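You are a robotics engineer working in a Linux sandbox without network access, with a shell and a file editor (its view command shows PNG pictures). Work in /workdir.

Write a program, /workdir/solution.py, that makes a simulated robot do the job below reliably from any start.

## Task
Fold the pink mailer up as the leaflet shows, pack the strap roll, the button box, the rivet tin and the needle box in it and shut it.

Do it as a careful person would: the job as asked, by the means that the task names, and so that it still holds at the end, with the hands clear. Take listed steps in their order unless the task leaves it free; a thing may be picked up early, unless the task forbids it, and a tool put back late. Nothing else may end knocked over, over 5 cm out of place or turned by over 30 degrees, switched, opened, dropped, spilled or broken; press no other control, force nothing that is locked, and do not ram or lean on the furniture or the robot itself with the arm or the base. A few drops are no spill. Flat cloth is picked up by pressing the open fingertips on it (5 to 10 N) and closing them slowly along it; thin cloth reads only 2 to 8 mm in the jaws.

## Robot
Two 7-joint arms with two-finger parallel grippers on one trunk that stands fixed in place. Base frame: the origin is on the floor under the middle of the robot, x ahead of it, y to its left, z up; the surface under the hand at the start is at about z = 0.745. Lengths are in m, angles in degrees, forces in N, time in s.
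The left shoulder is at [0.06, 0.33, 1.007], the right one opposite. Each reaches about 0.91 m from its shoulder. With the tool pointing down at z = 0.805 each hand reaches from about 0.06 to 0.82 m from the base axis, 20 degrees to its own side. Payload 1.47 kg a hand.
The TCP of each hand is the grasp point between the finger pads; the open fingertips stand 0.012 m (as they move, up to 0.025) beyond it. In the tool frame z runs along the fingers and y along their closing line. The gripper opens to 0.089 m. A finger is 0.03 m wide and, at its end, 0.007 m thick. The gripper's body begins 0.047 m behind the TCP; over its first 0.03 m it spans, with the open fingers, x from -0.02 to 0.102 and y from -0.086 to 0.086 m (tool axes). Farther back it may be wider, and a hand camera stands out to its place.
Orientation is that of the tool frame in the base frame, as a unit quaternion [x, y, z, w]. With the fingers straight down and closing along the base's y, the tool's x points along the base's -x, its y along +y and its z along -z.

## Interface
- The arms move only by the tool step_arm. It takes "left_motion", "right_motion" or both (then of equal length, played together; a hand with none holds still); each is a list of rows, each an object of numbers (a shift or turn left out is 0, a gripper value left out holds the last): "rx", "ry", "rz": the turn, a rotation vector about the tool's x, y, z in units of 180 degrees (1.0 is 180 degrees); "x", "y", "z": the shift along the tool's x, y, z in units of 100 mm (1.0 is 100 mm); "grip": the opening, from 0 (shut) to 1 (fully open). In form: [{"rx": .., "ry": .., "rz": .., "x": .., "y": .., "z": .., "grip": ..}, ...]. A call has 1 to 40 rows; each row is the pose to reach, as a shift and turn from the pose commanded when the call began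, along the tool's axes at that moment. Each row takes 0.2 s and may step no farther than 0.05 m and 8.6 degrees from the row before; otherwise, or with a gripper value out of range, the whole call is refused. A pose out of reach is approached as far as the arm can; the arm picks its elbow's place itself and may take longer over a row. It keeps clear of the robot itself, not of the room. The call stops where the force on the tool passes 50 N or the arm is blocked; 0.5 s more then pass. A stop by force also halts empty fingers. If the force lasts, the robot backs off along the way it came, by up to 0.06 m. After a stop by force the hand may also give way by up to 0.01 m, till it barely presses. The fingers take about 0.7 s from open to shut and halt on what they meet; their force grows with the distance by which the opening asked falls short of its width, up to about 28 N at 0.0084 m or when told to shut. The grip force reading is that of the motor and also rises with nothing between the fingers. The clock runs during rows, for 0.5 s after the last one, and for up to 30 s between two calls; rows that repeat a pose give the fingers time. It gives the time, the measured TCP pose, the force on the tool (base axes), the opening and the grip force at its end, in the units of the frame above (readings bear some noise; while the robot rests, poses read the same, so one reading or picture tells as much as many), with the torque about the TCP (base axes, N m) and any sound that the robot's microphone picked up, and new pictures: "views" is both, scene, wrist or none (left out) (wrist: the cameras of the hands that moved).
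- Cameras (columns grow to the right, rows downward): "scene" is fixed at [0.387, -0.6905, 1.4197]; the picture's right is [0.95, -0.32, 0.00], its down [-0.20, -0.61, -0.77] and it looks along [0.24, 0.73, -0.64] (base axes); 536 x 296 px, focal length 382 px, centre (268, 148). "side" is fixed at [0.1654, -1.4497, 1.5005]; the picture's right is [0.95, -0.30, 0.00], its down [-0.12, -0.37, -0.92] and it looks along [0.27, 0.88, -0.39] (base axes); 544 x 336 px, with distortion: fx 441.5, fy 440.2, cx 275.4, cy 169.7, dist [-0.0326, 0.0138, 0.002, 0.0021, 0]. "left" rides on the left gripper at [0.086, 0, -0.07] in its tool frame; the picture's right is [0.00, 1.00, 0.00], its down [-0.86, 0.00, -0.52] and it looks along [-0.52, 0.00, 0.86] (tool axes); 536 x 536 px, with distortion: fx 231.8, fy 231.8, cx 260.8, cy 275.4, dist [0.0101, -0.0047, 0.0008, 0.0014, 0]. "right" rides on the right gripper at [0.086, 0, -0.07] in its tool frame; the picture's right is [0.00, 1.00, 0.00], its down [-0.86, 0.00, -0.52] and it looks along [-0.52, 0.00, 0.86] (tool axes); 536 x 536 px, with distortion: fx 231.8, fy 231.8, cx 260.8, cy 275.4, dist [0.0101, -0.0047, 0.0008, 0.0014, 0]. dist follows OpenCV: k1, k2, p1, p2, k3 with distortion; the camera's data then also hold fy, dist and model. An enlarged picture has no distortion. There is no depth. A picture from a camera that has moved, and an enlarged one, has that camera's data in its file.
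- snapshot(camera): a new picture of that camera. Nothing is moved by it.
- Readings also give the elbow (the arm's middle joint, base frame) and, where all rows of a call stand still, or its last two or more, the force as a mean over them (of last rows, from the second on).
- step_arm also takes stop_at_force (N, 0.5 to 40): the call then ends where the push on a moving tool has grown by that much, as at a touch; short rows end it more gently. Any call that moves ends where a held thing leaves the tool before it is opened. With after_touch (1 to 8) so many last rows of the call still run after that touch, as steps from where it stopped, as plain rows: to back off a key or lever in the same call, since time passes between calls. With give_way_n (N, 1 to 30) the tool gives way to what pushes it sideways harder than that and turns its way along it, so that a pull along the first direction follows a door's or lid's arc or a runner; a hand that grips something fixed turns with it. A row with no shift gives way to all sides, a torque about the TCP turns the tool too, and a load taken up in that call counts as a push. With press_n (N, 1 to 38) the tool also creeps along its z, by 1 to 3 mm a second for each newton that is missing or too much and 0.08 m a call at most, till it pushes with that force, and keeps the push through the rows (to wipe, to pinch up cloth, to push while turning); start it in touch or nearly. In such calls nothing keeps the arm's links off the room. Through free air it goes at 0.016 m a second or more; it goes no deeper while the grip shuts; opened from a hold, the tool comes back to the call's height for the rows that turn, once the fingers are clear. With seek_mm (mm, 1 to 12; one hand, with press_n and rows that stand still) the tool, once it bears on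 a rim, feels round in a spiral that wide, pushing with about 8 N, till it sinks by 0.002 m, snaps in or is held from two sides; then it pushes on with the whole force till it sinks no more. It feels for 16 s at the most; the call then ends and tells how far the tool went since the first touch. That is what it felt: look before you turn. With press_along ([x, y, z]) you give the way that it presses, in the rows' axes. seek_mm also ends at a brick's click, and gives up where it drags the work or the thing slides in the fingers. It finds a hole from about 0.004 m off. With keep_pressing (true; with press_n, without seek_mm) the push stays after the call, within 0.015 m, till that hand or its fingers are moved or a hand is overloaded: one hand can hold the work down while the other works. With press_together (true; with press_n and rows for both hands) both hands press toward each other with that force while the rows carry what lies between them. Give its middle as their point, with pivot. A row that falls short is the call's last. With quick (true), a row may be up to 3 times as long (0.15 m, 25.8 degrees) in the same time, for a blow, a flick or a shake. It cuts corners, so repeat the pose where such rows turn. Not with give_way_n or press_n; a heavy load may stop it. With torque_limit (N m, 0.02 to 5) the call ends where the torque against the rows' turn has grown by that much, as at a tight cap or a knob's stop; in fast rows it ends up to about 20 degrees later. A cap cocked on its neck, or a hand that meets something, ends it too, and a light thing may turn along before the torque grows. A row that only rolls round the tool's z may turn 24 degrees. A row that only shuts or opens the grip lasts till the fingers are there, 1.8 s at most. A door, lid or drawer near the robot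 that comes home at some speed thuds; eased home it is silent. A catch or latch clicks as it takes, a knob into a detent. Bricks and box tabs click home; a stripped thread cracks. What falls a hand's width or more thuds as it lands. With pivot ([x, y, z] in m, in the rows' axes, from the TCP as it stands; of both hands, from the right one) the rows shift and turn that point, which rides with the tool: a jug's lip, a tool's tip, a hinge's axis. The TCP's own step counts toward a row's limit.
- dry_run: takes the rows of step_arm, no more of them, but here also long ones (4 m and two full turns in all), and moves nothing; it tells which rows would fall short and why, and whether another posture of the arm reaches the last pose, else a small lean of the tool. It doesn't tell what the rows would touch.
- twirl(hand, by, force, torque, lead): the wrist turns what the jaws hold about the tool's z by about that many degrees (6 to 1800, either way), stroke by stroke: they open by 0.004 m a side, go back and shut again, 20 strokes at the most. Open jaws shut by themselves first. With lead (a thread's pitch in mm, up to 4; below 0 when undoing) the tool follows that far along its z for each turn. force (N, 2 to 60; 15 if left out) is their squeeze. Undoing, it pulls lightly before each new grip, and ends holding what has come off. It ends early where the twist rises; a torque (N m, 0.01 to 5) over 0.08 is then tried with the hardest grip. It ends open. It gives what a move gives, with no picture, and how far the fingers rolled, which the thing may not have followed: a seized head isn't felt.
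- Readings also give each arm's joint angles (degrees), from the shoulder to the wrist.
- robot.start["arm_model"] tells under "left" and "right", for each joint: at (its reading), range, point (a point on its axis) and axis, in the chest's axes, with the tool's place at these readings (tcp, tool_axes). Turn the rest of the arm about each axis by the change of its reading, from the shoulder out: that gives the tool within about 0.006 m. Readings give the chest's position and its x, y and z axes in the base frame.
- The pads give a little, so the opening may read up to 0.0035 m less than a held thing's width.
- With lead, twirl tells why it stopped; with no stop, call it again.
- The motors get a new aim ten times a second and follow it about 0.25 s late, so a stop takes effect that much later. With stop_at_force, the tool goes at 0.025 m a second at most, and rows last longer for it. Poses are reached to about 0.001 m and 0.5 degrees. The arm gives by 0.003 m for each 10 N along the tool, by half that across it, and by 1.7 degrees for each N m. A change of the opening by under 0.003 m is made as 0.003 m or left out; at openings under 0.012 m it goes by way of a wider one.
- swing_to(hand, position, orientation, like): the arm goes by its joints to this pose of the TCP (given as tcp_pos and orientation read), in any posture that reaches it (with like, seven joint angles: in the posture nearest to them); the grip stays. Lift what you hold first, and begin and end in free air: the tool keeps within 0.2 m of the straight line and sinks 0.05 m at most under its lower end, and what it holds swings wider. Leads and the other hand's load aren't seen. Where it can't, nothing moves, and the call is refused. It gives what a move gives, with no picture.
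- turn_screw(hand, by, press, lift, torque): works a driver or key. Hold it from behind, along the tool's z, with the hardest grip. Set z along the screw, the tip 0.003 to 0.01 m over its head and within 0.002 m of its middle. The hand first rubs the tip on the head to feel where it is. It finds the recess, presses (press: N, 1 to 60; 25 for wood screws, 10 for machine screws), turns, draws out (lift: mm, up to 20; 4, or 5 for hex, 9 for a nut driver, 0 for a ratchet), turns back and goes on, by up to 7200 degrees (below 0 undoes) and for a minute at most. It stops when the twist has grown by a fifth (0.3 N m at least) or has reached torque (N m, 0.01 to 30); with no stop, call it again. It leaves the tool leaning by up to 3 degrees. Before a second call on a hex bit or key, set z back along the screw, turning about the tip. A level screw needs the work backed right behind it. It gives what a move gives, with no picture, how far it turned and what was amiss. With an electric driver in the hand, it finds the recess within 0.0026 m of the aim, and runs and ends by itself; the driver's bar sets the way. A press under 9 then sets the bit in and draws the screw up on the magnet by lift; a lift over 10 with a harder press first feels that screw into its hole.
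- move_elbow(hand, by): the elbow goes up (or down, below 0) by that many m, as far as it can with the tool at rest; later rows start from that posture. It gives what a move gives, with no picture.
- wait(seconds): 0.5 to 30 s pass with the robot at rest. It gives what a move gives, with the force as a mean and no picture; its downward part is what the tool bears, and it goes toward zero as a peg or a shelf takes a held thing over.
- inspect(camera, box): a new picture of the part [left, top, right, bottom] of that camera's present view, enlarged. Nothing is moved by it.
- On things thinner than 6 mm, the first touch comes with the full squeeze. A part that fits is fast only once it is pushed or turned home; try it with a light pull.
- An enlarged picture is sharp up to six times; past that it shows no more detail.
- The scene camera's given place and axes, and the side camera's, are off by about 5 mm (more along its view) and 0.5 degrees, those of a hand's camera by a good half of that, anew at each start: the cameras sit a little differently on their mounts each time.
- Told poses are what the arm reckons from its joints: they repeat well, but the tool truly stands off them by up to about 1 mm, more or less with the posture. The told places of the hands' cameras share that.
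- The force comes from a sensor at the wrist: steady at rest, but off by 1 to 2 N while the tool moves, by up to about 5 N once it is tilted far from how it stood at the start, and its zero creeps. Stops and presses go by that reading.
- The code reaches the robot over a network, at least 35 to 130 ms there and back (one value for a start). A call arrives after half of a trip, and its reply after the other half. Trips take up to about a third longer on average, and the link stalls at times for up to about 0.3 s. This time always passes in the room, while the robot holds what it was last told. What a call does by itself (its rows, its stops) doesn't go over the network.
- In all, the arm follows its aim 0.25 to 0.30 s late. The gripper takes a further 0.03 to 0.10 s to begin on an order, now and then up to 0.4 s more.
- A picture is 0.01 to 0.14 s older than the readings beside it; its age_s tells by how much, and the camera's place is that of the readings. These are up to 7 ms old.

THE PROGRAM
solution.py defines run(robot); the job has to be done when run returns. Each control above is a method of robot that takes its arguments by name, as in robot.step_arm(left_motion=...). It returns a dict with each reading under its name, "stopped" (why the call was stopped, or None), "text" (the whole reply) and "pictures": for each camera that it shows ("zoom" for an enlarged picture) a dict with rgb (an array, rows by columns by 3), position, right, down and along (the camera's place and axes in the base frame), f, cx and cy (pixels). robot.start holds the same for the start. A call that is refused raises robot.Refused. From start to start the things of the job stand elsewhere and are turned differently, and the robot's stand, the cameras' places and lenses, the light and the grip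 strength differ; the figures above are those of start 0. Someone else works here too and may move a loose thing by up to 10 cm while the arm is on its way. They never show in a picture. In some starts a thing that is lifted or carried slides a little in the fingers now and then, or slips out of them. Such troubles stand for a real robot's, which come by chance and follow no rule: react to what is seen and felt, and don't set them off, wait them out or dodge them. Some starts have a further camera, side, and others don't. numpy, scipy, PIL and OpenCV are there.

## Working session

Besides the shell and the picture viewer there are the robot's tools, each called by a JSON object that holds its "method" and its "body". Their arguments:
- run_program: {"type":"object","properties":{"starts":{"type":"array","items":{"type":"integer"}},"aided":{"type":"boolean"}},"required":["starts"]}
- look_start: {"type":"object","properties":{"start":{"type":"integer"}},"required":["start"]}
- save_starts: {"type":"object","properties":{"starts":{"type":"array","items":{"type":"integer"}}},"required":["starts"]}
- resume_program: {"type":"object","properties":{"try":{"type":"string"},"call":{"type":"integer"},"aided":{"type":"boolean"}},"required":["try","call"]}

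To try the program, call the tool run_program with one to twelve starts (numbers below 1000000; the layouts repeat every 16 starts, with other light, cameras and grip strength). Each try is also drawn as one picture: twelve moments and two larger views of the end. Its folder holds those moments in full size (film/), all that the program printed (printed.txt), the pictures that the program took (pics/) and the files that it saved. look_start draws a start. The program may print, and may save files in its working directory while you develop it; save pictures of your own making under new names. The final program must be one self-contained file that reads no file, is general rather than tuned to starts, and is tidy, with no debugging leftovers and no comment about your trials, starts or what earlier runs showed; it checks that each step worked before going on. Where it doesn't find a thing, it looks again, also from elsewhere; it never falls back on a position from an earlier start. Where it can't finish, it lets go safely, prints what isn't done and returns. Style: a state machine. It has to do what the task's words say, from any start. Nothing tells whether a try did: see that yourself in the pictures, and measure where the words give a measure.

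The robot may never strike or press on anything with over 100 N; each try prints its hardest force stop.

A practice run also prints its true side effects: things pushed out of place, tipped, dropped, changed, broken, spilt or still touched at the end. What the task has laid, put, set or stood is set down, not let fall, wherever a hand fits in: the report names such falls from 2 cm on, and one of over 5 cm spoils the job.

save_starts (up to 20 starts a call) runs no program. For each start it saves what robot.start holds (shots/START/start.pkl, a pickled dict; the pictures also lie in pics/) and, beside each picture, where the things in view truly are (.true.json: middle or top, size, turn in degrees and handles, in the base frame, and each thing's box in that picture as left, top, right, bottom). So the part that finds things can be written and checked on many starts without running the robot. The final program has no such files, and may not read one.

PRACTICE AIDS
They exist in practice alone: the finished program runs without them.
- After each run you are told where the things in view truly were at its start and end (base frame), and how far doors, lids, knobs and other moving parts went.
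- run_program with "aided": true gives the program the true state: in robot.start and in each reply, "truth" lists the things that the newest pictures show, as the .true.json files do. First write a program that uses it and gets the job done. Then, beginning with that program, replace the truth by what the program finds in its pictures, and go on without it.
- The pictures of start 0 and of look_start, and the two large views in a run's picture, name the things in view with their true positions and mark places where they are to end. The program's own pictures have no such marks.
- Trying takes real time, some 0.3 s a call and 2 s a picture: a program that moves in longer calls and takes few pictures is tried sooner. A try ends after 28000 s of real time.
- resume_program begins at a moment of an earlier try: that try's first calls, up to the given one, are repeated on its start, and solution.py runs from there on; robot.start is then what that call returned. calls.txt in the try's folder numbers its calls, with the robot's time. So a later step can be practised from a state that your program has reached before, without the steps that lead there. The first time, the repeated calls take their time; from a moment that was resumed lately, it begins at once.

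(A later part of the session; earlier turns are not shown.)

```bash
cd /workdir; cat dev/see.py
```

```text
# ---------------------------------------------------------------- the mailer's shape

def rectangle(u0, u1, v0, v1):
    return [(u0, v0), (u1, v0), (u1, v1), (u0, v1)]


def mailer_panels():
    """name: (parent, point on the crease, direction away from it, outline), all in the flat blank."""
    notch = [(-124 + 10 * sin(a), -10 * cos(a)) for a in range(0, 181, 30)]
    tuck = [(244.3, 81.5), (282, 81.5), (291, 78), (296, 72), (298.5, 63)]
    panels = {"floor": (None, (0, 0), (1, 0), rectangle(-61.5, 61.5, -98, 98)),
              "front": ("floor", (-61.5, 0), (-1, 0), [(-61.5, -95), (-124, -95), *notch, (-124, 95), (-61.5, 95)]),
              "back": ("floor", (61.5, 0), (1, 0), rectangle(61.5, 124.5, -95, 95)),
              "lid": ("back", (124.5, 0), (1, 0), rectangle(124.5, 244.3, -87, 87)),
              "tuck": ("lid", (244.3, 0), (1, 0), tuck + [(u, -v) for u, v in tuck[::-1]])}
    ear = [(64, 95), (122, 95), (119.5, 127.5), (106.5, 151.3), (64, 151.3)]
    wing = [(125, 87), (127, 96), (133, 107), (155, 127), (177, 140), (217, 140), (235, 87)]
    tabs = [(55.5, 228), (41, 228), (40, 230.3), (22, 230.3), (21, 228)]
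    inner = [(-58, 168), (58, 168), *tabs, *[(-u, v) for u, v in tabs[::-1]]]
    for s, side in HANDS.items():
        for name, parent, v, outline in (("front ear", "front", 95, [(-u, v) for u, v in ear]), ("back ear", "back", 95, ear),
                                         ("outer", "floor", 98, rectangle(-63, 63, 98, 161)),
                                         ("top", side + " outer", 161, rectangle(-58, 58, 161, 168)),
                                         ("inner", side + " top", 168, inner), ("wing", "lid", 87, wing)):
            panels[f"{side} {name}"] = (parent, (0, s * v), (0, s), [(a, s * b) for a, b in outline])
    return panels


PANELS = mailer_panels()


def placements(model):
    """Rotation and shift that take each panel from the flat blank to the base frame."""
    box = Frame(model["x"], model["y"], model["yaw"])
    placed = {"floor": (box.R, box.origin)}
    for name, (parent, (u, v), (du, dv), _) in list(PANELS.items())[1:]:
        fold = turn("y", -du * model.get(name, 0)) if du else turn("x", dv * model.get(name, 0))
        crease = np.array([u, v, CARD / 2])
        R, shift = placed[parent]
        placed[name] = (R @ fold, shift + R @ (crease - fold @ crease))
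    return placed


def lifted(outline, z):
    return np.column_stack([outline, np.full(len(outline), z)])


def cut_edges(name):
    """Indices of the outline's edges that are cut, not creased."""
    outline = np.array(PANELS[name][3], float)
    creases = [(np.array(at), np.array(way)) for other, (parent, at, way, _) in PANELS.items() if parent and name in (other, parent)]
    return [i for i in range(len(outline)) if not any(np.abs((outline[[i - 1, i]] - at) @ way).max() < .1 for at, way in creases)]


SLOTS = [lifted(rectangle(e * 19.5, e * 43.5, s * 89.7, s * 92.7), 1.5) for e in (1, -1) for s in (1, -1)]
CUTS = {name: cut_edges(name) for name in PANELS}


# ---------------------------------------------------------------- pictures

MOUNT = ("pitch", "pan", "roll", "right", "down", "along", "bleed")     # a hand camera's errors; bleed is of edges, in pixels
OPEN_TIP = np.array([14.1, 49.6, 12.3])                         # what the camera sees as the end of an open finger
BALL = np.array([(cos(a) * cos(b), sin(a) * cos(b), sin(b)) for a in range(0, 360, 30) for b in range(-90, 91, 30)])


def arm_balls(tool, elbow):
    """Balls that cover a hand and its forearm."""
    spots = [((0, s * (tool.width / 2 + 3), z), 16) for s in (1, -1) for z in (12, -4)]
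    spots += [((0, s * y, z), r) for s in (1, -1) for y, z, r in ((12 + tool.width / 2, -30, 22), (25 + tool.width / 4, -60, 32), (25, -100, 45))]
    spots += [((88, 0, -80), 26), ((55, 0, -105), 26), ((0, 0, -150), 55), ((0, 0, -200), 58)]
    wrist = tool.p - 260 * tool.R[:, 2]
    return [(tool.p + tool.R @ at, r) for at, r in spots] + [(wrist + t * (elbow - wrist), 65) for t in np.linspace(0, 1, 8)]


class View:
    """An undistorted hand-camera picture with its colours told relative to the table's."""

    def __init__(self, hand, picture, tool, table=None, other=None):
        self.hand, self.tool = hand, tool
        self.K = np.array([[picture["f"], 0, picture["cx"] - .5], [0, picture.get("fy", picture["f"]), picture["cy"] - .5], [0, 0, 1]])
        self.rgb = cv2.undistort(np.ascontiguousarray(picture["rgb"]), self.K, np.array(picture.get("dist", np.zeros(5)), float))
        self.told = 1000 * np.array(picture["position"], float), np.column_stack([picture["right"], picture["down"], picture["along"]])
        self.mount({})
        logs = np.log(cv2.GaussianBlur(self.rgb.astype(np.float32), (0, 0), .7) + 6)
        colour = np.dstack([logs[..., 0] - logs[..., 1], logs[..., 2] - logs[..., 1], logs[..., 1]]).astype(np.float32)
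        self.table = self.table_colour(colour) if table is None else table
        self.red, self.blue, self.light = np.moveaxis(colour - self.table, 2, 0)
        self.pink = ramp(self.red + self.blue, .26, .46) * ramp(self.red, .14, .22) * ramp(self.blue, .02, .08) * (self.light > -1.9)
        disc = cv2.getStructuringElement(cv2.MORPH_ELLIPSE, (5, 5))
        light = np.ascontiguousarray(self.light)
        striped = cv2.morphologyEx(light, cv2.MORPH_CLOSE, disc) - cv2.morphologyEx(light, cv2.MORPH_OPEN, disc)
        self.pink *= 1 - ramp(striped, .12, .3)
        self.clear = self.unhidden(other)

    @staticmethod
    def table_colour(colour):
        """The table is the large, bright, greenest part of the picture."""
        pixels = cv2.blur(colour, (7, 7))[:420:3, ::3].reshape(-1, 3)
        pixels = pixels[pixels[:, 2] > np.percentile(pixels[:, 2], 90) - .6]
        magenta = pixels[:, 0] + pixels[:, 1]
        return np.median(pixels[magenta < np.percentile(magenta, 8) + .06], axis=0)

    def unhidden(self, other):
        """The part of the picture that this hand and the other arm, given as balls, leave free."""
        hidden = np.zeros(self.pink.shape, np.uint8)
        half, tip = self.tool.width / 2, tip_length(self.tool.width)
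        for s in (1, -1):
            for block in ([(0, 0), (8, 0), (0, 42), (16, 42)], [(-14, 40), (18, 36), (-25, 62), (55, 60)]):
                corners = np.array([(x, s * (half + y), tip - back) for y, back in block for x in (-16, 16)])
                cv2.fillConvexPoly(hidden, cv2.convexHull(self.project(self.tool.p + corners @ self.tool.R.T).astype(np.int32)), 1)
        for centre, radius in other or ():
            if (centre - self.place) @ self.axes[:, 2] > radius / 2:
                ball = centre + radius * BALL
                cv2.fillConvexPoly(hidden, cv2.convexHull(np.clip(self.project(ball), -3e3, 3e3).astype(np.int32)), 1)
        hidden = cv2.dilate(hidden, np.ones((17, 17), np.uint8))
        hidden[410:], hidden[:3], hidden[:, :3], hidden[:, -3:] = 1, 1, 1, 1
        return 1 - hidden.astype(np.float32)

    def mount(self, model):
        offsets = np.array([model.get(f"{self.hand} {name}", 0) for name in MOUNT])
        place, axes = self.told
        self.place, self.axes = place + axes @ offsets[3:6], axes @ turn("xyz", offsets[:3])
        return self

    def project(self, points):
        seen = (points - self.place) @ self.axes
        return (seen / np.maximum(seen[..., 2:], 8)) @ self.K[:2].T

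    def on_plane(self, pixels, z):
        rays = np.column_stack([pixels, np.ones(len(pixels))]) @ np.linalg.inv(self.K).T @ self.axes.T
        return self.place + rays * ((z - self.place[2]) / rays[:, 2:])

    def fingertips(self):
        """Pairs of a fingertip's place and the pixel where it shows, for fully open fingers."""
        found = []
        for s in (1, -1) if self.tool.width > JAW - 1 else ():
            tip = self.tool.p + self.tool.R @ (OPEN_TIP * [1, s, 1])
            left, top = np.round(self.project(tip)).astype(int) - 24
            patch = np.exp(self.light[top:top + 48, left:left + 48])
            ground = np.percentile(patch[:8], 10)
            dark = 1 - ramp(patch, .35 * ground, .85 * ground)
            rows = np.flatnonzero((dark > .5).sum(axis=1) > 5)
            if ground > .55 and len(rows) and 8 < rows[0] < 38:
                end = dark[rows[0] - 4:rows[0] + 4]
                column = end[5:].sum(axis=0) @ np.arange(48) / end[5:].sum()
                row = rows[0] + 3.5 - end[:, int(column) - 2:int(column) + 4].sum(axis=0).mean()
                found.append((tip, np.array([left + column, top + row])))
        return found

    def draw(self, model):
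        """Where the picture would be pink: on the card's faces, but not on its cut edges."""
        self.mount(model)
        canvas = np.zeros((2 * len(self.rgb),) * 2, np.uint8)
        fixed = lambda points: np.round((self.project(points) * 2 + .5) * 16).astype(np.int32)
        layers = []
        for name, (R, shift) in placements(model).items():
            faces = [lifted(PANELS[name][3], z) @ R.T + shift for z in (0, CARD)]
            middle = faces[0].mean(axis=0)
            if (self.place - middle) @ R[:, 2] < 0:
                faces.reverse()
            layers.append((middle[2] > TABLE + 6, -np.linalg.norm(self.place - middle), name, faces))
        for raised, _, name, (far, near) in sorted(layers, key=lambda layer: layer[:2]):
            near, far = fixed(near), fixed(far)
            for i in CUTS[name] if raised else ():
                cv2.fillConvexPoly(canvas, np.array([near[i - 1], near[i], far[i], far[i - 1]]), 0, shift=4)
            cv2.fillPoly(canvas, [near], 255, shift=4)
            if name == "floor":
                cv2.fillPoly(canvas, [fixed(Frame(model["x"], model["y"], model["yaw"]).point(slot)) for slot in SLOTS], 60, shift=4)
        drawn = cv2.resize(canvas, None, fx=.5, fy=.5, interpolation=cv2.INTER_AREA).astype(np.float32) / 255
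        rim = cv2.morphologyEx(drawn, cv2.MORPH_GRADIENT, cv2.getStructuringElement(cv2.MORPH_CROSS, (3, 3)))
        return drawn + rim * model.get(self.hand + " bleed", 0) / 2


def ramp(x, low, high):
    return np.clip((x - low) / (high - low), 0, 1)


def misfit(views, model, blur):
    shrink, parts = max(1, int(blur / 1.5)), []
    for view in views:
        gap = cv2.resize((view.draw(model) - view.pink) * view.clear, None, fx=1 / shrink, fy=1 / shrink, interpolation=cv2.INTER_AREA)
        parts.append(cv2.GaussianBlur(gap, (0, 0), blur / shrink).ravel() * shrink)
    return np.concatenate(parts)


def fit(views, model, names, blurs=(8, 8, 4, 4, 2, 2, 1.2, 1.2), also=lambda model: []):
    """Adjusts the named values of the model till its drawing matches the pictures."""
    model = dict(model)
    for blur in blurs:
        errors = lambda changes: np.concatenate([misfit(views, {**model, **changes}, blur), also({**model, **changes})])
        steps = np.array([.12 if name.split()[-1] in ("yaw", *MOUNT[:3]) else .4 for name in names]) * blur
        slopes = np.array([errors({name: model.get(name, 0) + step}) - errors({name: model.get(name, 0) - step})
                           for name, step in zip(names, steps)]) / 2
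        used = np.abs(slopes).max(axis=0) > 1e-3
        slopes, now = slopes[:, used], errors({})[used]
        change = np.linalg.solve(slopes @ slopes.T + .1 * np.eye(len(names)), -slopes @ now)
        for name, amount in zip(names, change * steps * min(1, 6 / (np.abs(change).max() + 1e-6))):
            model[name] = model.get(name, 0) + amount
    return model


def calibrate(views, model):
    """Finds the flat blank and, from its perspective and the fingertips, how the cameras really sit."""
    names = [f"{hand} {name}" for hand in sorted({view.hand for view in views}) for name in MOUNT]
    spread = np.resize([.3, .3, .3, 2, 2, 2, 1], len(names))
    tips = [(view, *tip) for view in views for tip in view.mount({}).fingertips()]

    def also(trial):
        return np.concatenate([[trial.get(name, 0) for name in names] / spread] +
                              [2 * (view.mount(trial).project(place) - pixel) for view, place, pixel in tips])
    return fit(views, model, ["x", "y", "yaw"] + names, (4, 3, 2, 2, 1.5, 1.5), also)


def mismatch(views, model):
    """The share of the drawn mailer that the pictures don't bear out, and the reverse."""
    drawn = [view.draw(model) * view.clear for view in views]
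    wrong = sum(cv2.erode(np.abs(d - view.pink * view.clear), np.ones((3, 3))).sum() for d, view in zip(drawn, views))
    return wrong / (sum(d.sum() for d in drawn) + 1)


# ---------------------------------------------------------------- the table from above

CELL = 3.0
GRID = np.dstack(np.meshgrid(np.arange(120, 960, CELL), np.arange(-750, 750, CELL), indexing="ij"))


def from_above(views, layer, z=TABLE + CARD):
    """Map of a picture layer on a level plane, and of where that plane is seen."""
    total, seen = 0, 0
    for view in views:
        pixels = view.project(np.dstack([GRID, np.full(GRID.shape[:2], z)])).astype(np.float32)
        total = total + cv2.remap((layer(view) * view.clear).astype(np.float32), pixels, None, cv2.INTER_LINEAR)
        seen = seen + cv2.remap(view.clear, pixels, None, cv2.INTER_LINEAR)
    return total / np.maximum(seen, 1e-3), seen > .5


def find_blank(views):
    """Rough place of the flat blank, or None."""
    pink, seen = from_above(views, lambda view: view.pink)
    votes, best = np.where(seen, 2 * pink - 1, 0).astype(np.float32), (0.45, None)
    for yaw in range(-66, 67, 6):
        stencil = np.zeros((221, 221), np.float32)
        for *_, outline in PANELS.values():
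            corners = np.array(outline) @ turn("z", yaw)[:2, :2].T / CELL + 110
            cv2.fillPoly(stencil, [np.round(corners[:, ::-1]).astype(np.int32)], 1)
        score = cv2.filter2D(votes, -1, stencil / stencil.sum(), borderType=cv2.BORDER_CONSTANT)
        if score.max() > best[0]:
            x, y = GRID[np.unravel_index(score.argmax(), score.shape)]
            best = (score.max(), {"x": x, "y": y, "yaw": yaw})
    return best[1]


def find_table_edge(views):
    green, _ = from_above(views, lambda view: (np.abs(view.red) < .09) & (np.abs(view.blue) < .09) & (view.light > -.6), TABLE)
    green = cv2.morphologyEx((green > .5).astype(np.uint8), cv2.MORPH_OPEN, np.ones((5, 5), np.uint8))
    columns = green.any(axis=0) & (np.abs(GRID[0, :, 1]) < 450)
    return np.percentile(GRID[green.argmax(axis=0), 0, 0][columns], 20)


def find_tray_rims(views, edge):
    rim, _ = from_above(views, lambda view: (view.red - view.blue > .3) & (view.red > .1) & (view.light > -.8), TABLE + 10)
    count, labels, stats, _ = cv2.connectedComponentsWithStats(((rim > .45) & (GRID[..., 0] > edge + 15)).astype(np.uint8))
    return GRID[(labels > 0) & (stats[labels, cv2.CC_STAT_AREA] > 15)]


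def work_place(model, edge, rims):
    """Where to fold: square to the robot, within easy reach, with room for a finger beside both flaps."""
    x = min(edge + 215, 495)
    ends = np.array([(u, s * v, 0) for s in (1, -1) for u, v in ((-58, 230), (-30, 230), (0, 230), (30, 230), (58, 230), (120, 150), (200, 141))])

    def room(y, t):
        at = Frame(*((1 - t) * np.array([model["x"], model["y"], model["yaw"]]) + t * np.array([x, y, 0])))
        return np.linalg.norm(at.point(ends)[:, None, :2] - rims, axis=2).min(initial=99)

    def merit(y):
        return min(room(y, 1) - 12, min(room(y, t) for t in (.2, .4, .6, .8)), 25) - .04 * abs(y)
    return Frame(x, max(model["y"] + np.arange(-60, 61, 3), key=merit), 0)
```

```bash
cd /workdir; cat dev/job1.py
```

```text
# ---------------------------------------------------------------- hand poses
# All are written for the left hand; s is +1 for it and -1 for the right, e is -1 at the front wall and +1 at the back.

WALLS = {-1: "front", 1: "back"}


def leaning(lean=0, tilt=0, roll=0):
    """Fingers down, with the wrist leant outwards and tilted towards the robot, after a roll of the camera inwards."""
    return turn("y", -tilt) @ turn("x", -lean) @ turn("z", roll) @ DOWN


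def floor_presser(box, s, z):
    return box.pose(s, [42, -9, z + 3.3], leaning(28, roll=180), 0)


def wall_lifter(box, s, wall, gap=0, rise=0):
    """The near pad of the open jaws against the front wall's edge."""
    v, lean, width = (np.interp(wall, [45, 88], ends) for ends in ([28, 45], [0, 25], [76, 30]))
    return box.pose(s, [-61.5 - 62.5 * cos(wall) - CARD / 2 * sin(wall) - gap, v, 62.5 * sin(wall) + rise], leaning(lean, 3.5, 90), width, 1)


def wall_grip(box, s, wall=88, width=0, reach=35):
    """Jaws from above on the front wall."""
    return box.pose(s, [-61.5 - reach * cos(wall), 45, CARD / 2 + reach * sin(wall)], leaning(25, 90 - wall, 90), width)


def ear_grip(box, s, wall, ear, width=0, under=True):
    """Jaws slantwise on the corner of the back wall's ear; when open, the lower pad lies against it."""
    up_wall, off_wall = np.array([cos(wall), 0, sin(wall)]), np.array([-sin(wall), 0, cos(wall)])
    outward = np.array([0, 1.0, 0])
    along, normal = cos(ear) * outward + sin(ear) * off_wall, cos(ear) * off_wall - sin(ear) * outward
    z = -(cos(35) * along + sin(35) * up_wall)
    R = np.column_stack([np.cross(normal, z), normal, z])
    offset = max(width - CARD, 0) / 2 if under else 0
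    return box.pose(s, np.array([61.5, 95, CARD / 2]) + 34 * (up_wall + along) + offset * normal, R, width)


def wall_fold(box, s, start, end):
    """Poses that swing the back wall by its ear, which is bent so that the hand stays clear of table and card."""
    return [ear_grip(box, s, a, np.interp(a, [0, 30, 90, 145], [50, 35, 10, -22])) for a in span(start, end, 6)]


def ear_pusher(box, s, e, wall, ear, gap=0):
    """Shut fingers, reaching in from the side under the lid's wing, against the outside of an ear."""
    R = turn("z", np.interp(ear, [40, 150], [0, 30 if e > 0 else 0])) @ leaning(58, 0, 180)
    normal, along = np.array([e * cos(ear), sin(ear), 0]), np.array([-e * sin(ear), cos(ear), 0])
    off = np.abs(normal @ R[:, :2]) @ [15, 7] + CARD / 2 + gap
    hinge = np.array([e * (62.5 + 27 * cos(wall)), 95, 27])
    return box.pose(s, hinge + np.interp(ear, [0, 90, 168], [32, 36, 38 if e > 0 else 31]) * along + off * normal, R, 0)


def wing_pusher(box, s, wall, gap=0, v=112):
    """Shut fingers, reaching in from the side, against the back of the upright lid's wing."""
    return box.pose(s, [61.5 + 142 * cos(wall) + 17 + gap, v, 142 * sin(wall)], leaning(58, 0, 180), 0)


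def side_chain(outer, top, inner, reach):
    """Place (v, z) on the outside of a side flap, that far along its inner wall."""
    way = lambda a: np.array([cos(a), sin(a)])
    return [98, CARD / 2] + 63 * way(outer) + 7 * way(outer + top) + reach * way(outer + top + inner) + CARD / 2 * way(outer + top + inner - 90)


def side_finger(box, s, v, z, lean, width):
    """The inner pad's end at (v, z), near the front wall; the higher it works, the more it tilts its camera off the lid."""
    tilt = np.interp(v, [140, 190], [12, 0])
    return box.pose(s, [-31, v, z + 15 * sin(tilt)], leaning(lean, tilt, 180), width, 1)


def side_scoop(box, s, edge, lean, depth, width=0):
    """The back of the inner finger under the side flap's edge, with its tip that much beyond it."""
    v, z = edge - depth * np.array([sin(lean), cos(lean)]) + (7 + depth / 8) * np.array([cos(lean), -sin(lean)])
    return side_finger(box, s, v, z, lean, width)


def side_roller(box, s, outer, top, inner, reach, lean=20, width=52):
    """The inner fingertip on the outside of the inner wall: first its back corner touches, then its pad."""
    back = np.interp(outer + top + inner + lean, [165, 185], [7, 0])
    return side_finger(box, s, *side_chain(outer, top, inner, reach) + back * np.array([cos(lean), -sin(lean)]), lean, width)


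def side_lifter(box, s, outer):
    """The scoop under the edge of a side flap that stands at this angle."""
    return side_scoop(box, s, side_chain(outer, 7, 7, 60), np.interp(outer, [20, 60], [35, 22]), 26, np.interp(outer, [25, 60], [0, 52]))


def side_rise(box, s, start):
    return [side_lifter(box, s, a) for a in span(start, 58, 5)] + [side_roller(box, s, a, 8, 8, 36) for a in (62, 66, 70, 74, 78, 82, 86, 90)]


# ---------------------------------------------------------------- the job

class Job:
    """Each state is a method that returns the name of the next one, or raises Trouble."""

    def __init__(self, robot):
        self.robot, self.rig = robot, Rig(robot)
        self.model, self.tables = {}, {}
        self.loose = []             # creases whose angles are fitted at every look
        self.goal = None
        self.holder, self.held, self.worker = None, None, 1

    @property
    def box(self):
        return Frame(self.model["x"], self.model["y"], self.model["yaw"])

    @property
    def rest(self):
        """The angle at which the front wall stands by itself: a rolled side wall locks it."""
        return 88 if any(self.model.get(hand + " inner") == 90 for hand in HANDS.values()) else 80

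    # ---- looking

    def view(self, s, reply=None):
        hand = HANDS[s]
        picture = (reply or self.robot.snapshot(camera=hand))["pictures"][hand]
        self.last = picture  # dbg
        other = arm_balls(self.rig.measured(-s), 1000 * self.rig.read(-s, "elbow"))
        view = View(hand, picture, self.rig.measured(s), self.tables.get(hand), other).mount(self.model)
        self.tables[hand] = view.table
        return view

    def look(self, *sides):
        """Brings the model up to date; searches about if the mailer is not where it was."""
        views, place = [self.view(s) for s in sides], ["x", "y", "yaw"]
        model = fit(views, fit(views, self.model, place, (8, 4)), place + self.loose, (6, 4, 3, 2, 1.5))
        if mismatch(views, model) > .1:
            guesses = [{**self.model, "x": self.model["x"] + dx, "y": self.model["y"] + dy} for dx in (-70, 0, 70) for dy in (-70, 0, 70)]
            guesses = [fit(views, guess, place, (24, 24, 16, 16, 8, 8)) for guess in guesses]
            model = min(guesses + [model], key=lambda guess: mismatch(views, guess))
            model = fit(views, model, place + self.loose, (6, 4, 3, 2, 1.5))
        self.seen(views, model)  # dbg
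        if mismatch(views, model) > .25:
            raise Trouble("the mailer does not look as it should")
        self.model = model
        return views

    def loosen(self, angles):
        self.model.update(angles)
        self.loose += [name for name in angles if name not in self.loose]

    def fix(self, angles):
        self.model.update(angles)
        self.loose = [name for name in self.loose if name not in angles]

    # ---- small skills

    def hover(self, s, u=-20, v=200, z=150, width=0, roll=20):
        return self.box.pose(s, [u, v, z], leaning(roll=roll), width)

    def lookout(self, s):
        return self.hover(s, -55, 175, 135, 40, 165)

    def aside(self, s):
        return self.box.pose(s, [-20, 215, 110], leaning(45, 0, 180), 0)

    def spread(self, middle, v, z):
        """Both hands look down from either side of a place; a wrist that is wound up the wrong way swings round."""
        poses = {s: middle.pose(s, [0, v, z], leaning(roll=15), JAW) for s in HANDS}
        wound = [s for s in HANDS if self.rig.read(s, "joint angles")[6] > 60]
        for s in wound:
            self.rig.swing(s, poses[s].shifted([0, 100 * s, 50]))
        self.rig.travel({s: [pose] * 2 for s, pose in poses.items()})

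    def press_floor(self, s):
        """One hand presses the floor down with shut fingers, and draws it towards the robot so that a push from there won't shift it."""
        rig, wanted = self.rig, self.box.R @ [5.5, 0, 27]
        if not rig.go(s, floor_presser(self.box, s, -4), step=3, stop_at_force=3):
            raise Trouble("the floor was not felt")
        for give in (.5, .4, .4, .4):
            missing = wanted - rig.force(s)
            if np.linalg.norm(missing) > 1.5:
                rig.go(s, rig.aim[s].shifted(-give * missing - .2 * missing[2] * self.box.R[:, 0]), step=3)

    def hold(self, s, lookout=None):
        """One hand pinches the front wall from above, while the other watches from its lookout."""
        rig, lookout = self.rig, lookout or self.lookout(-s)
        if self.holder == s:
            rig.travel({-s: [lookout] * 2})
        else:
            self.release()
            above = wall_grip(self.box, s, 88, 40, 110)
            rig.travel({s: [self.hover(s, -70, 180, 140, 40, 90), above, above], -s: [lookout]})
            self.look(-s)
            wall = self.model["front"]
            rig.go(s, wall_grip(self.box, s, wall, 40, 85), wall_grip(self.box, s, wall, 40))
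            self.pinch_front(s, wall)
        self.look(-s)

    def pinch_front(self, s, wall):
        rig = self.rig
        rig.go(s, *[wall_grip(self.box, s, wall, width) for width in (22, 12, 0, 0)])
        if not 1.5 < rig.measured(s).width < 5.5:
            raise Trouble("the front wall is not between the pads")
        self.holder, self.held = s, self.box
        self.model["front"] = 88
        rig.go(s, wall_grip(self.held, s))

    def release(self):
        s, self.holder = self.holder, None
        if s:
            self.rig.go(s, *[wall_grip(self.held, s, self.rest, width) for width in (0, 34, 34)], wall_grip(self.held, s, self.rest, 34, 110))
            self.model["front"] = self.rest

    # ---- states

    def survey(self):
        views = [self.view(s, self.robot.start if self.rig.reply is self.robot.start else None) for s in HANDS]
        found = find_blank(views)
        if not found:
            self.spread(Frame(460, 0, 0), 160, 300)
            raise Trouble("the flat mailer is not in sight")
        self.model = fit(views, found, ["x", "y", "yaw"], (8, 4, 4))
        self.spread(Frame(self.model["x"] + 25, self.model["y"], 0), 150, 200)
        near = self.look(*HANDS)
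        views += near
        self.model = calibrate(views if mismatch(views, self.model) < .06 else near, self.model)
        self.seen(near, self.model)  # dbg
        views = [view.mount(self.model) for view in views]
        edge = find_table_edge(views)
        self.goal = work_place(self.model, edge, find_tray_rims(views, edge))
        print("   goal", self.goal.origin, edge)  # dbg
        self.worker = 1 if self.goal.origin[1] > 45 else -1
        return "front_wall"

    def front_wall(self):
        """Raises the front wall while the other hand holds the floor down, and takes it in the jaws."""
        rig, s = self.rig, -self.worker
        rig.travel({-s: [self.hover(-s, 45, 170, 170, 0, a) for a in (60, 120)] + [floor_presser(self.box, -s, 110)] * 2,
                    s: [self.hover(s, -100, 110, 130, 76, 70)]})
        self.loosen({"front": self.model.get("front", 0)})
        self.look(s)
        rig.move({s: [wall_lifter(self.box, s, 0, 8, rise) for rise in (70, 30, 6)], -s: [floor_presser(self.box, -s, z) for z in (80, 40, 9)]})
        touched = rig.go(s, wall_lifter(self.box, s, 0, 8, -3), step=2, stop_at_force=2)
        level = rig.aim[s].p[2] - wall_lifter(self.box, s, 0).p[2] + (.2 if touched else 2)
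        if level > 2.4:
            raise Trouble("the finger did not reach the table beside the front wall")
        self.press_floor(-s)
        for _ in range(4):
            self.lift_edge(s, level)
            self.look(s)
            if self.model["front"] > 14:
                break
            rig.go(s, *[wall_lifter(self.box, s, 0, 8, rise) for rise in (30, 6, level)])
        else:
            raise Trouble("the front wall keeps slipping off the finger")
        box, wall = self.box, self.model["front"]
        depth = lambda a: np.interp(a, [wall, wall + 15, 88], [min(16, 62.5 * sin(wall) - 3), 16, 26])
        rig.go(s, wall_lifter(box, s, wall, 9, 25), wall_lifter(box, s, wall, 9, -depth(wall)), wall_lifter(box, s, wall, 0, -depth(wall)),
               *[wall_lifter(box, s, a, 0, -depth(a)) for a in span(wall, 88, 6)])
        self.pinch_front(s, 88)
        rig.go(-s, rig.aim[-s].shifted(12 * UP), rig.aim[-s].shifted(90 * UP - 60 * s * box.R[:, 1]))
        self.look(-s)
        return "place"

    def lift_edge(self, s, level):
        """Presses a pad on the cut edge of the front wall and carries that edge up by friction, so that the crease begins to set."""
        rig, box, wall = self.rig, self.box, 0
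        inward, sideways = box.R[:, 0], box.R[:, 1]
        rig.press(s, inward, 11.5, [wall_lifter(box, s, 0, gap, level) for gap in (4, *[2] * 8)])
        self.say("edge " + str(((rig.aim[s].p - wall_lifter(box, s, 0).p) @ box.R).round(1)) + str((rig.force(s) @ box.R).round(1)))  # dbg
        if -rig.force(s) @ inward < 5:
            raise Trouble("the front wall's edge was not felt")
        for angles in ([1, 3, 5, 7.5, 10], [12.5, 15, 17.5, 20, 23, 26], [30, 34, 38, 42, 46, 50]):
            if np.linalg.norm(rig.force(s)) > 3:
                drift = .5 * (rig.force(s) @ sideways) * sideways
                offset = rig.aim[s].p + drift - wall_lifter(box, s, wall).p
                middle, wall = (wall + angles[-1]) / 2, angles[-1]
                rig.press(s, cos(middle) * inward - sin(middle) * UP, 11.5, [wall_lifter(box, s, a).shifted(offset) for a in angles])
        rig.go(s, rig.aim[s].shifted(-45 * inward), self.hover(s, -100, 70, 110, 76, 90))
        self.model["front"] = 15

    def place(self):
        """Draws the blank by its front wall to where it is to be folded, and bends that wall far past upright."""
        rig, s = self.rig, -self.worker
        self.hold(s, self.hover(-s, 40, 200, 150, 0, 170))
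        rig.move({s: [wall_grip(self.goal, s)], -s: [self.goal.pose(-s, [40, 230, 150], leaning(roll=170), 40)]}, step=20, swing=5)
        self.held = self.goal
        self.model.update(x=self.goal.origin[0], y=self.goal.origin[1], yaw=self.goal.yaw)
        rig.go(s, *[wall_grip(self.held, s, a) for a in span(88, 134, 6)], slack=12)
        self.say("over " + str(rig.read(s, "joint angles")))  # dbg
        rig.wait(4)
        rig.go(s, *[wall_grip(self.held, s, a) for a in span(134, 88, 8)])
        return "back_wall"

    def back_wall(self):
        """Takes a back ear in the jaws and folds the wall far past upright by it."""
        rig, s = self.rig, self.worker
        self.hold(-s, self.hover(s, 40, 170, 120, 40, 160))
        box, outward = self.box, self.box.R @ [0, s, 0]
        fork = ear_grip(box, s, 0, 50, 56)
        rig.move({s: [fork.shifted(55 * outward + 40 * UP), fork.shifted(52 * outward - 11 * UP)], -s: [wall_grip(self.held, -s, 55).shifted(38 * UP)]})
        rig.go(s, fork.shifted(14 * outward - 11 * UP), step=12)
        rig.move({s: [fork.shifted(5 * outward - 3 * UP), fork], -s: [wall_grip(self.held, -s, 64).shifted(18 * UP), wall_grip(self.held, -s)]}, step=8, swing=5)
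        rig.go(s, *[ear_grip(box, s, 0, 50, width) for width in (43, 30, 20, 13, 0, 0)])
        if not 1.5 < rig.measured(s).width < 5.5:
            raise Trouble("the ear is not between the pads")
        rig.go(s, *wall_fold(box, s, 0, 60))
        self.release()
        rig.travel({-s: [self.hover(-s, -60, 260, 150, 40, 90), self.hover(-s, -55, 270, 150, 40, 165)]})
        rig.go(s, *wall_fold(box, s, 60, 149), slack=12)
        self.say("over " + str(rig.read(s, "joint angles")))  # dbg
        rig.wait(25)
        upright = [ear_grip(box, s, a, np.interp(a, [88, 116, 145], [0, -2, -22])) for a in span(149, 92, 7)]
        rig.go(s, *upright, ear_grip(box, s, 92, 0, 30, under=False))
        rig.go(s, rig.aim[s].shifted(-70 * rig.aim[s].R[:, 2]))
        self.loosen({"back": 88, **{f"{hand} {wall} ear": 0 for hand in HANDS.values() for wall in WALLS.values()}})
        rig.travel({s: [rig.aim[s].shifted(50 * outward + 10 * UP), self.hover(s, -55, 250, 150, 40, 165), self.lookout(s)], -s: [self.lookout(-s)]})
        self.look(*HANDS)
        if self.model["back"] < 60:
            raise Trouble("the back wall is not up")
        return "ears"

    def turn_ear(self, s, e):
        box, rig, wall = self.box, self.rig, self.model[WALLS[e]]
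        name = f"{HANDS[s]} {WALLS[e]} ear"
        begin = min(self.model[name], 70)
        outward, ready = box.R @ [0, s, 0], ear_pusher(box, s, e, wall, begin, 14)
        aside = ready.shifted(48 * outward + 25 * UP)
        rig.travel({s: [aside]})
        rig.go(s, ready, *[ear_pusher(box, s, e, wall, a) for a in span(begin, 168, 14)])
        rig.wait(1)
        rig.go(s, *[ear_pusher(box, s, e, wall, a) for a in span(168, 90, 20)], ear_pusher(box, s, e, wall, 90, 70).shifted(25 * UP))
        self.model[name] = 90

    def ears(self):
        for s in (self.worker, -self.worker):
            self.hold(-s)
            self.rig.travel({s: [self.aside(s)]})
            for e in (1, -1):
                self.turn_ear(s, e)
            self.rig.travel({s: [self.aside(s), self.lookout(s)]})
            self.look(s, -s)
            if min(self.model[f"{HANDS[s]} {wall} ear"] for wall in WALLS.values()) < 70:
                raise Trouble("an ear is not turned in")
        return "sides"

    def right_back_wall(self, s):
        """Turning the ears in leaves the back wall leaning out; a light push on the lid stands it up again."""
        box, wall = self.box, min(self.model["back"], 72) - 2
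        self.rig.travel({s: [side_scoop(box, s, [225, 110], 35, 0), wing_pusher(box, s, wall, 16, 190)]})
        self.rig.go(s, wing_pusher(box, s, wall, 16), *[wing_pusher(box, s, a) for a in (*span(wall, 101, 4), 101, 101, 97, 93, 89, 85)],
                    wing_pusher(box, s, 85, 6, 190))
        self.say("righted",1)  # dbg
        self.model["back"] = 86

    def raise_side(self, s):
        """The holder tips the box up so that a finger gets under the side flap and stands it up."""
        rig, box = self.rig, self.box
        edge, hoisted = np.array([228, 36]), wall_grip(self.held, -s).shifted(47 * UP)
        rig.move({s: [side_scoop(box, s, edge + [8, 50], 35, 0), side_scoop(box, s, edge + [22, -22], 35, 0)], -s: [hoisted]})
        rig.go(s, side_scoop(box, s, edge, 35, 28), step=12)
        rise = side_rise(box, s, 8)
        rig.move({s: rise + rise[-1:] * 4 + rise[:2:-2] + [side_lifter(box, s, 20)], -s: [hoisted.shifted(-47 * t * UP) for t in span(0, 1, .2)]})
        self.loosen({HANDS[s] + " outer": 48})

    def roll_side(self, s):
        """Rolls the flap over the ears: the upper crease is bent first, by a push close to it."""
        rig, box = self.rig, self.box
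        rig.travel({s: [side_scoop(box, s, [225, 110], 35, 0), side_lifter(box, s, 20)]})
        rig.go(s, *side_rise(box, s, 20))
        bends = ((16, 12, 34), (28, 12, 28), (42, 12, 22), (56, 12, 18), (70, 14, 18), (84, 16, 18), (100, 18, 18), (104, 22, 18),
                 (96, 34, 24, 18, 52), (92, 44, 32, 14, 46), (90, 54, 40, 8, 40), (90, 64, 47, 2, 32))
        rig.go(s, *[side_roller(box, s, 90, *bend) for bend in bends], step=8)
        self.say("rolled")  # dbg
        self.seat_tabs(s)
        presser = lambda z: box.pose(s, [-31, 94.5, z + 3], leaning(0, 12, 180), 0)
        rig.go(s, side_finger(box, s, 78, 14, 0, 34), side_finger(box, s, 78, 85, 0, 34), presser(85), presser(85), presser(70))
        rig.go(s, presser(52), presser(52), step=3)
        self.say("pressed")  # dbg
        rig.go(s, presser(100), self.lookout(s))
        self.fix({f"{HANDS[s]} {name}": 90 for name in ("outer", "top", "inner", "front ear", "back ear")})

    def seat_tabs(self, s):
        """Squeezes the double wall low down and drags its inner side to the floor, till the tabs click."""
        rig, box = self.rig, self.box
        clicks = rig.heard.count("click")
        for _ in range(3):
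            rig.go(s, *[side_finger(box, s, 99.5 - width, 15, 0, width) for width in (26, 22, 18, 14)], *[side_finger(box, s, 94.5, 15, 0, 0)] * 3)
            if rig.measured(s).width < 13:
                rig.go(s, side_finger(box, s, 94.5, 3, 0, 0), step=1.5)
            if rig.heard.count("click") > clicks:
                self.say("seated w %.1f" % rig.measured(s).width)  # dbg
                return
            self.say("no click w %.1f" % rig.measured(s).width)  # dbg
            rig.go(s, *[side_finger(box, s, 75, z, 0, 28) for z in (8, 8, 15)])
        raise Trouble("the tabs of a side wall do not click in")

    def sides(self):
        for s in (-self.worker, self.worker):
            if self.model.get(HANDS[s] + " inner") != 90:
                self.hold(-s)
                self.raise_side(s)
                if self.model.get(HANDS[-s] + " inner") != 90:
                    self.right_back_wall(s)
                self.roll_side(s)
                self.look(s, -s)
        self.release()
        return "pack"
```

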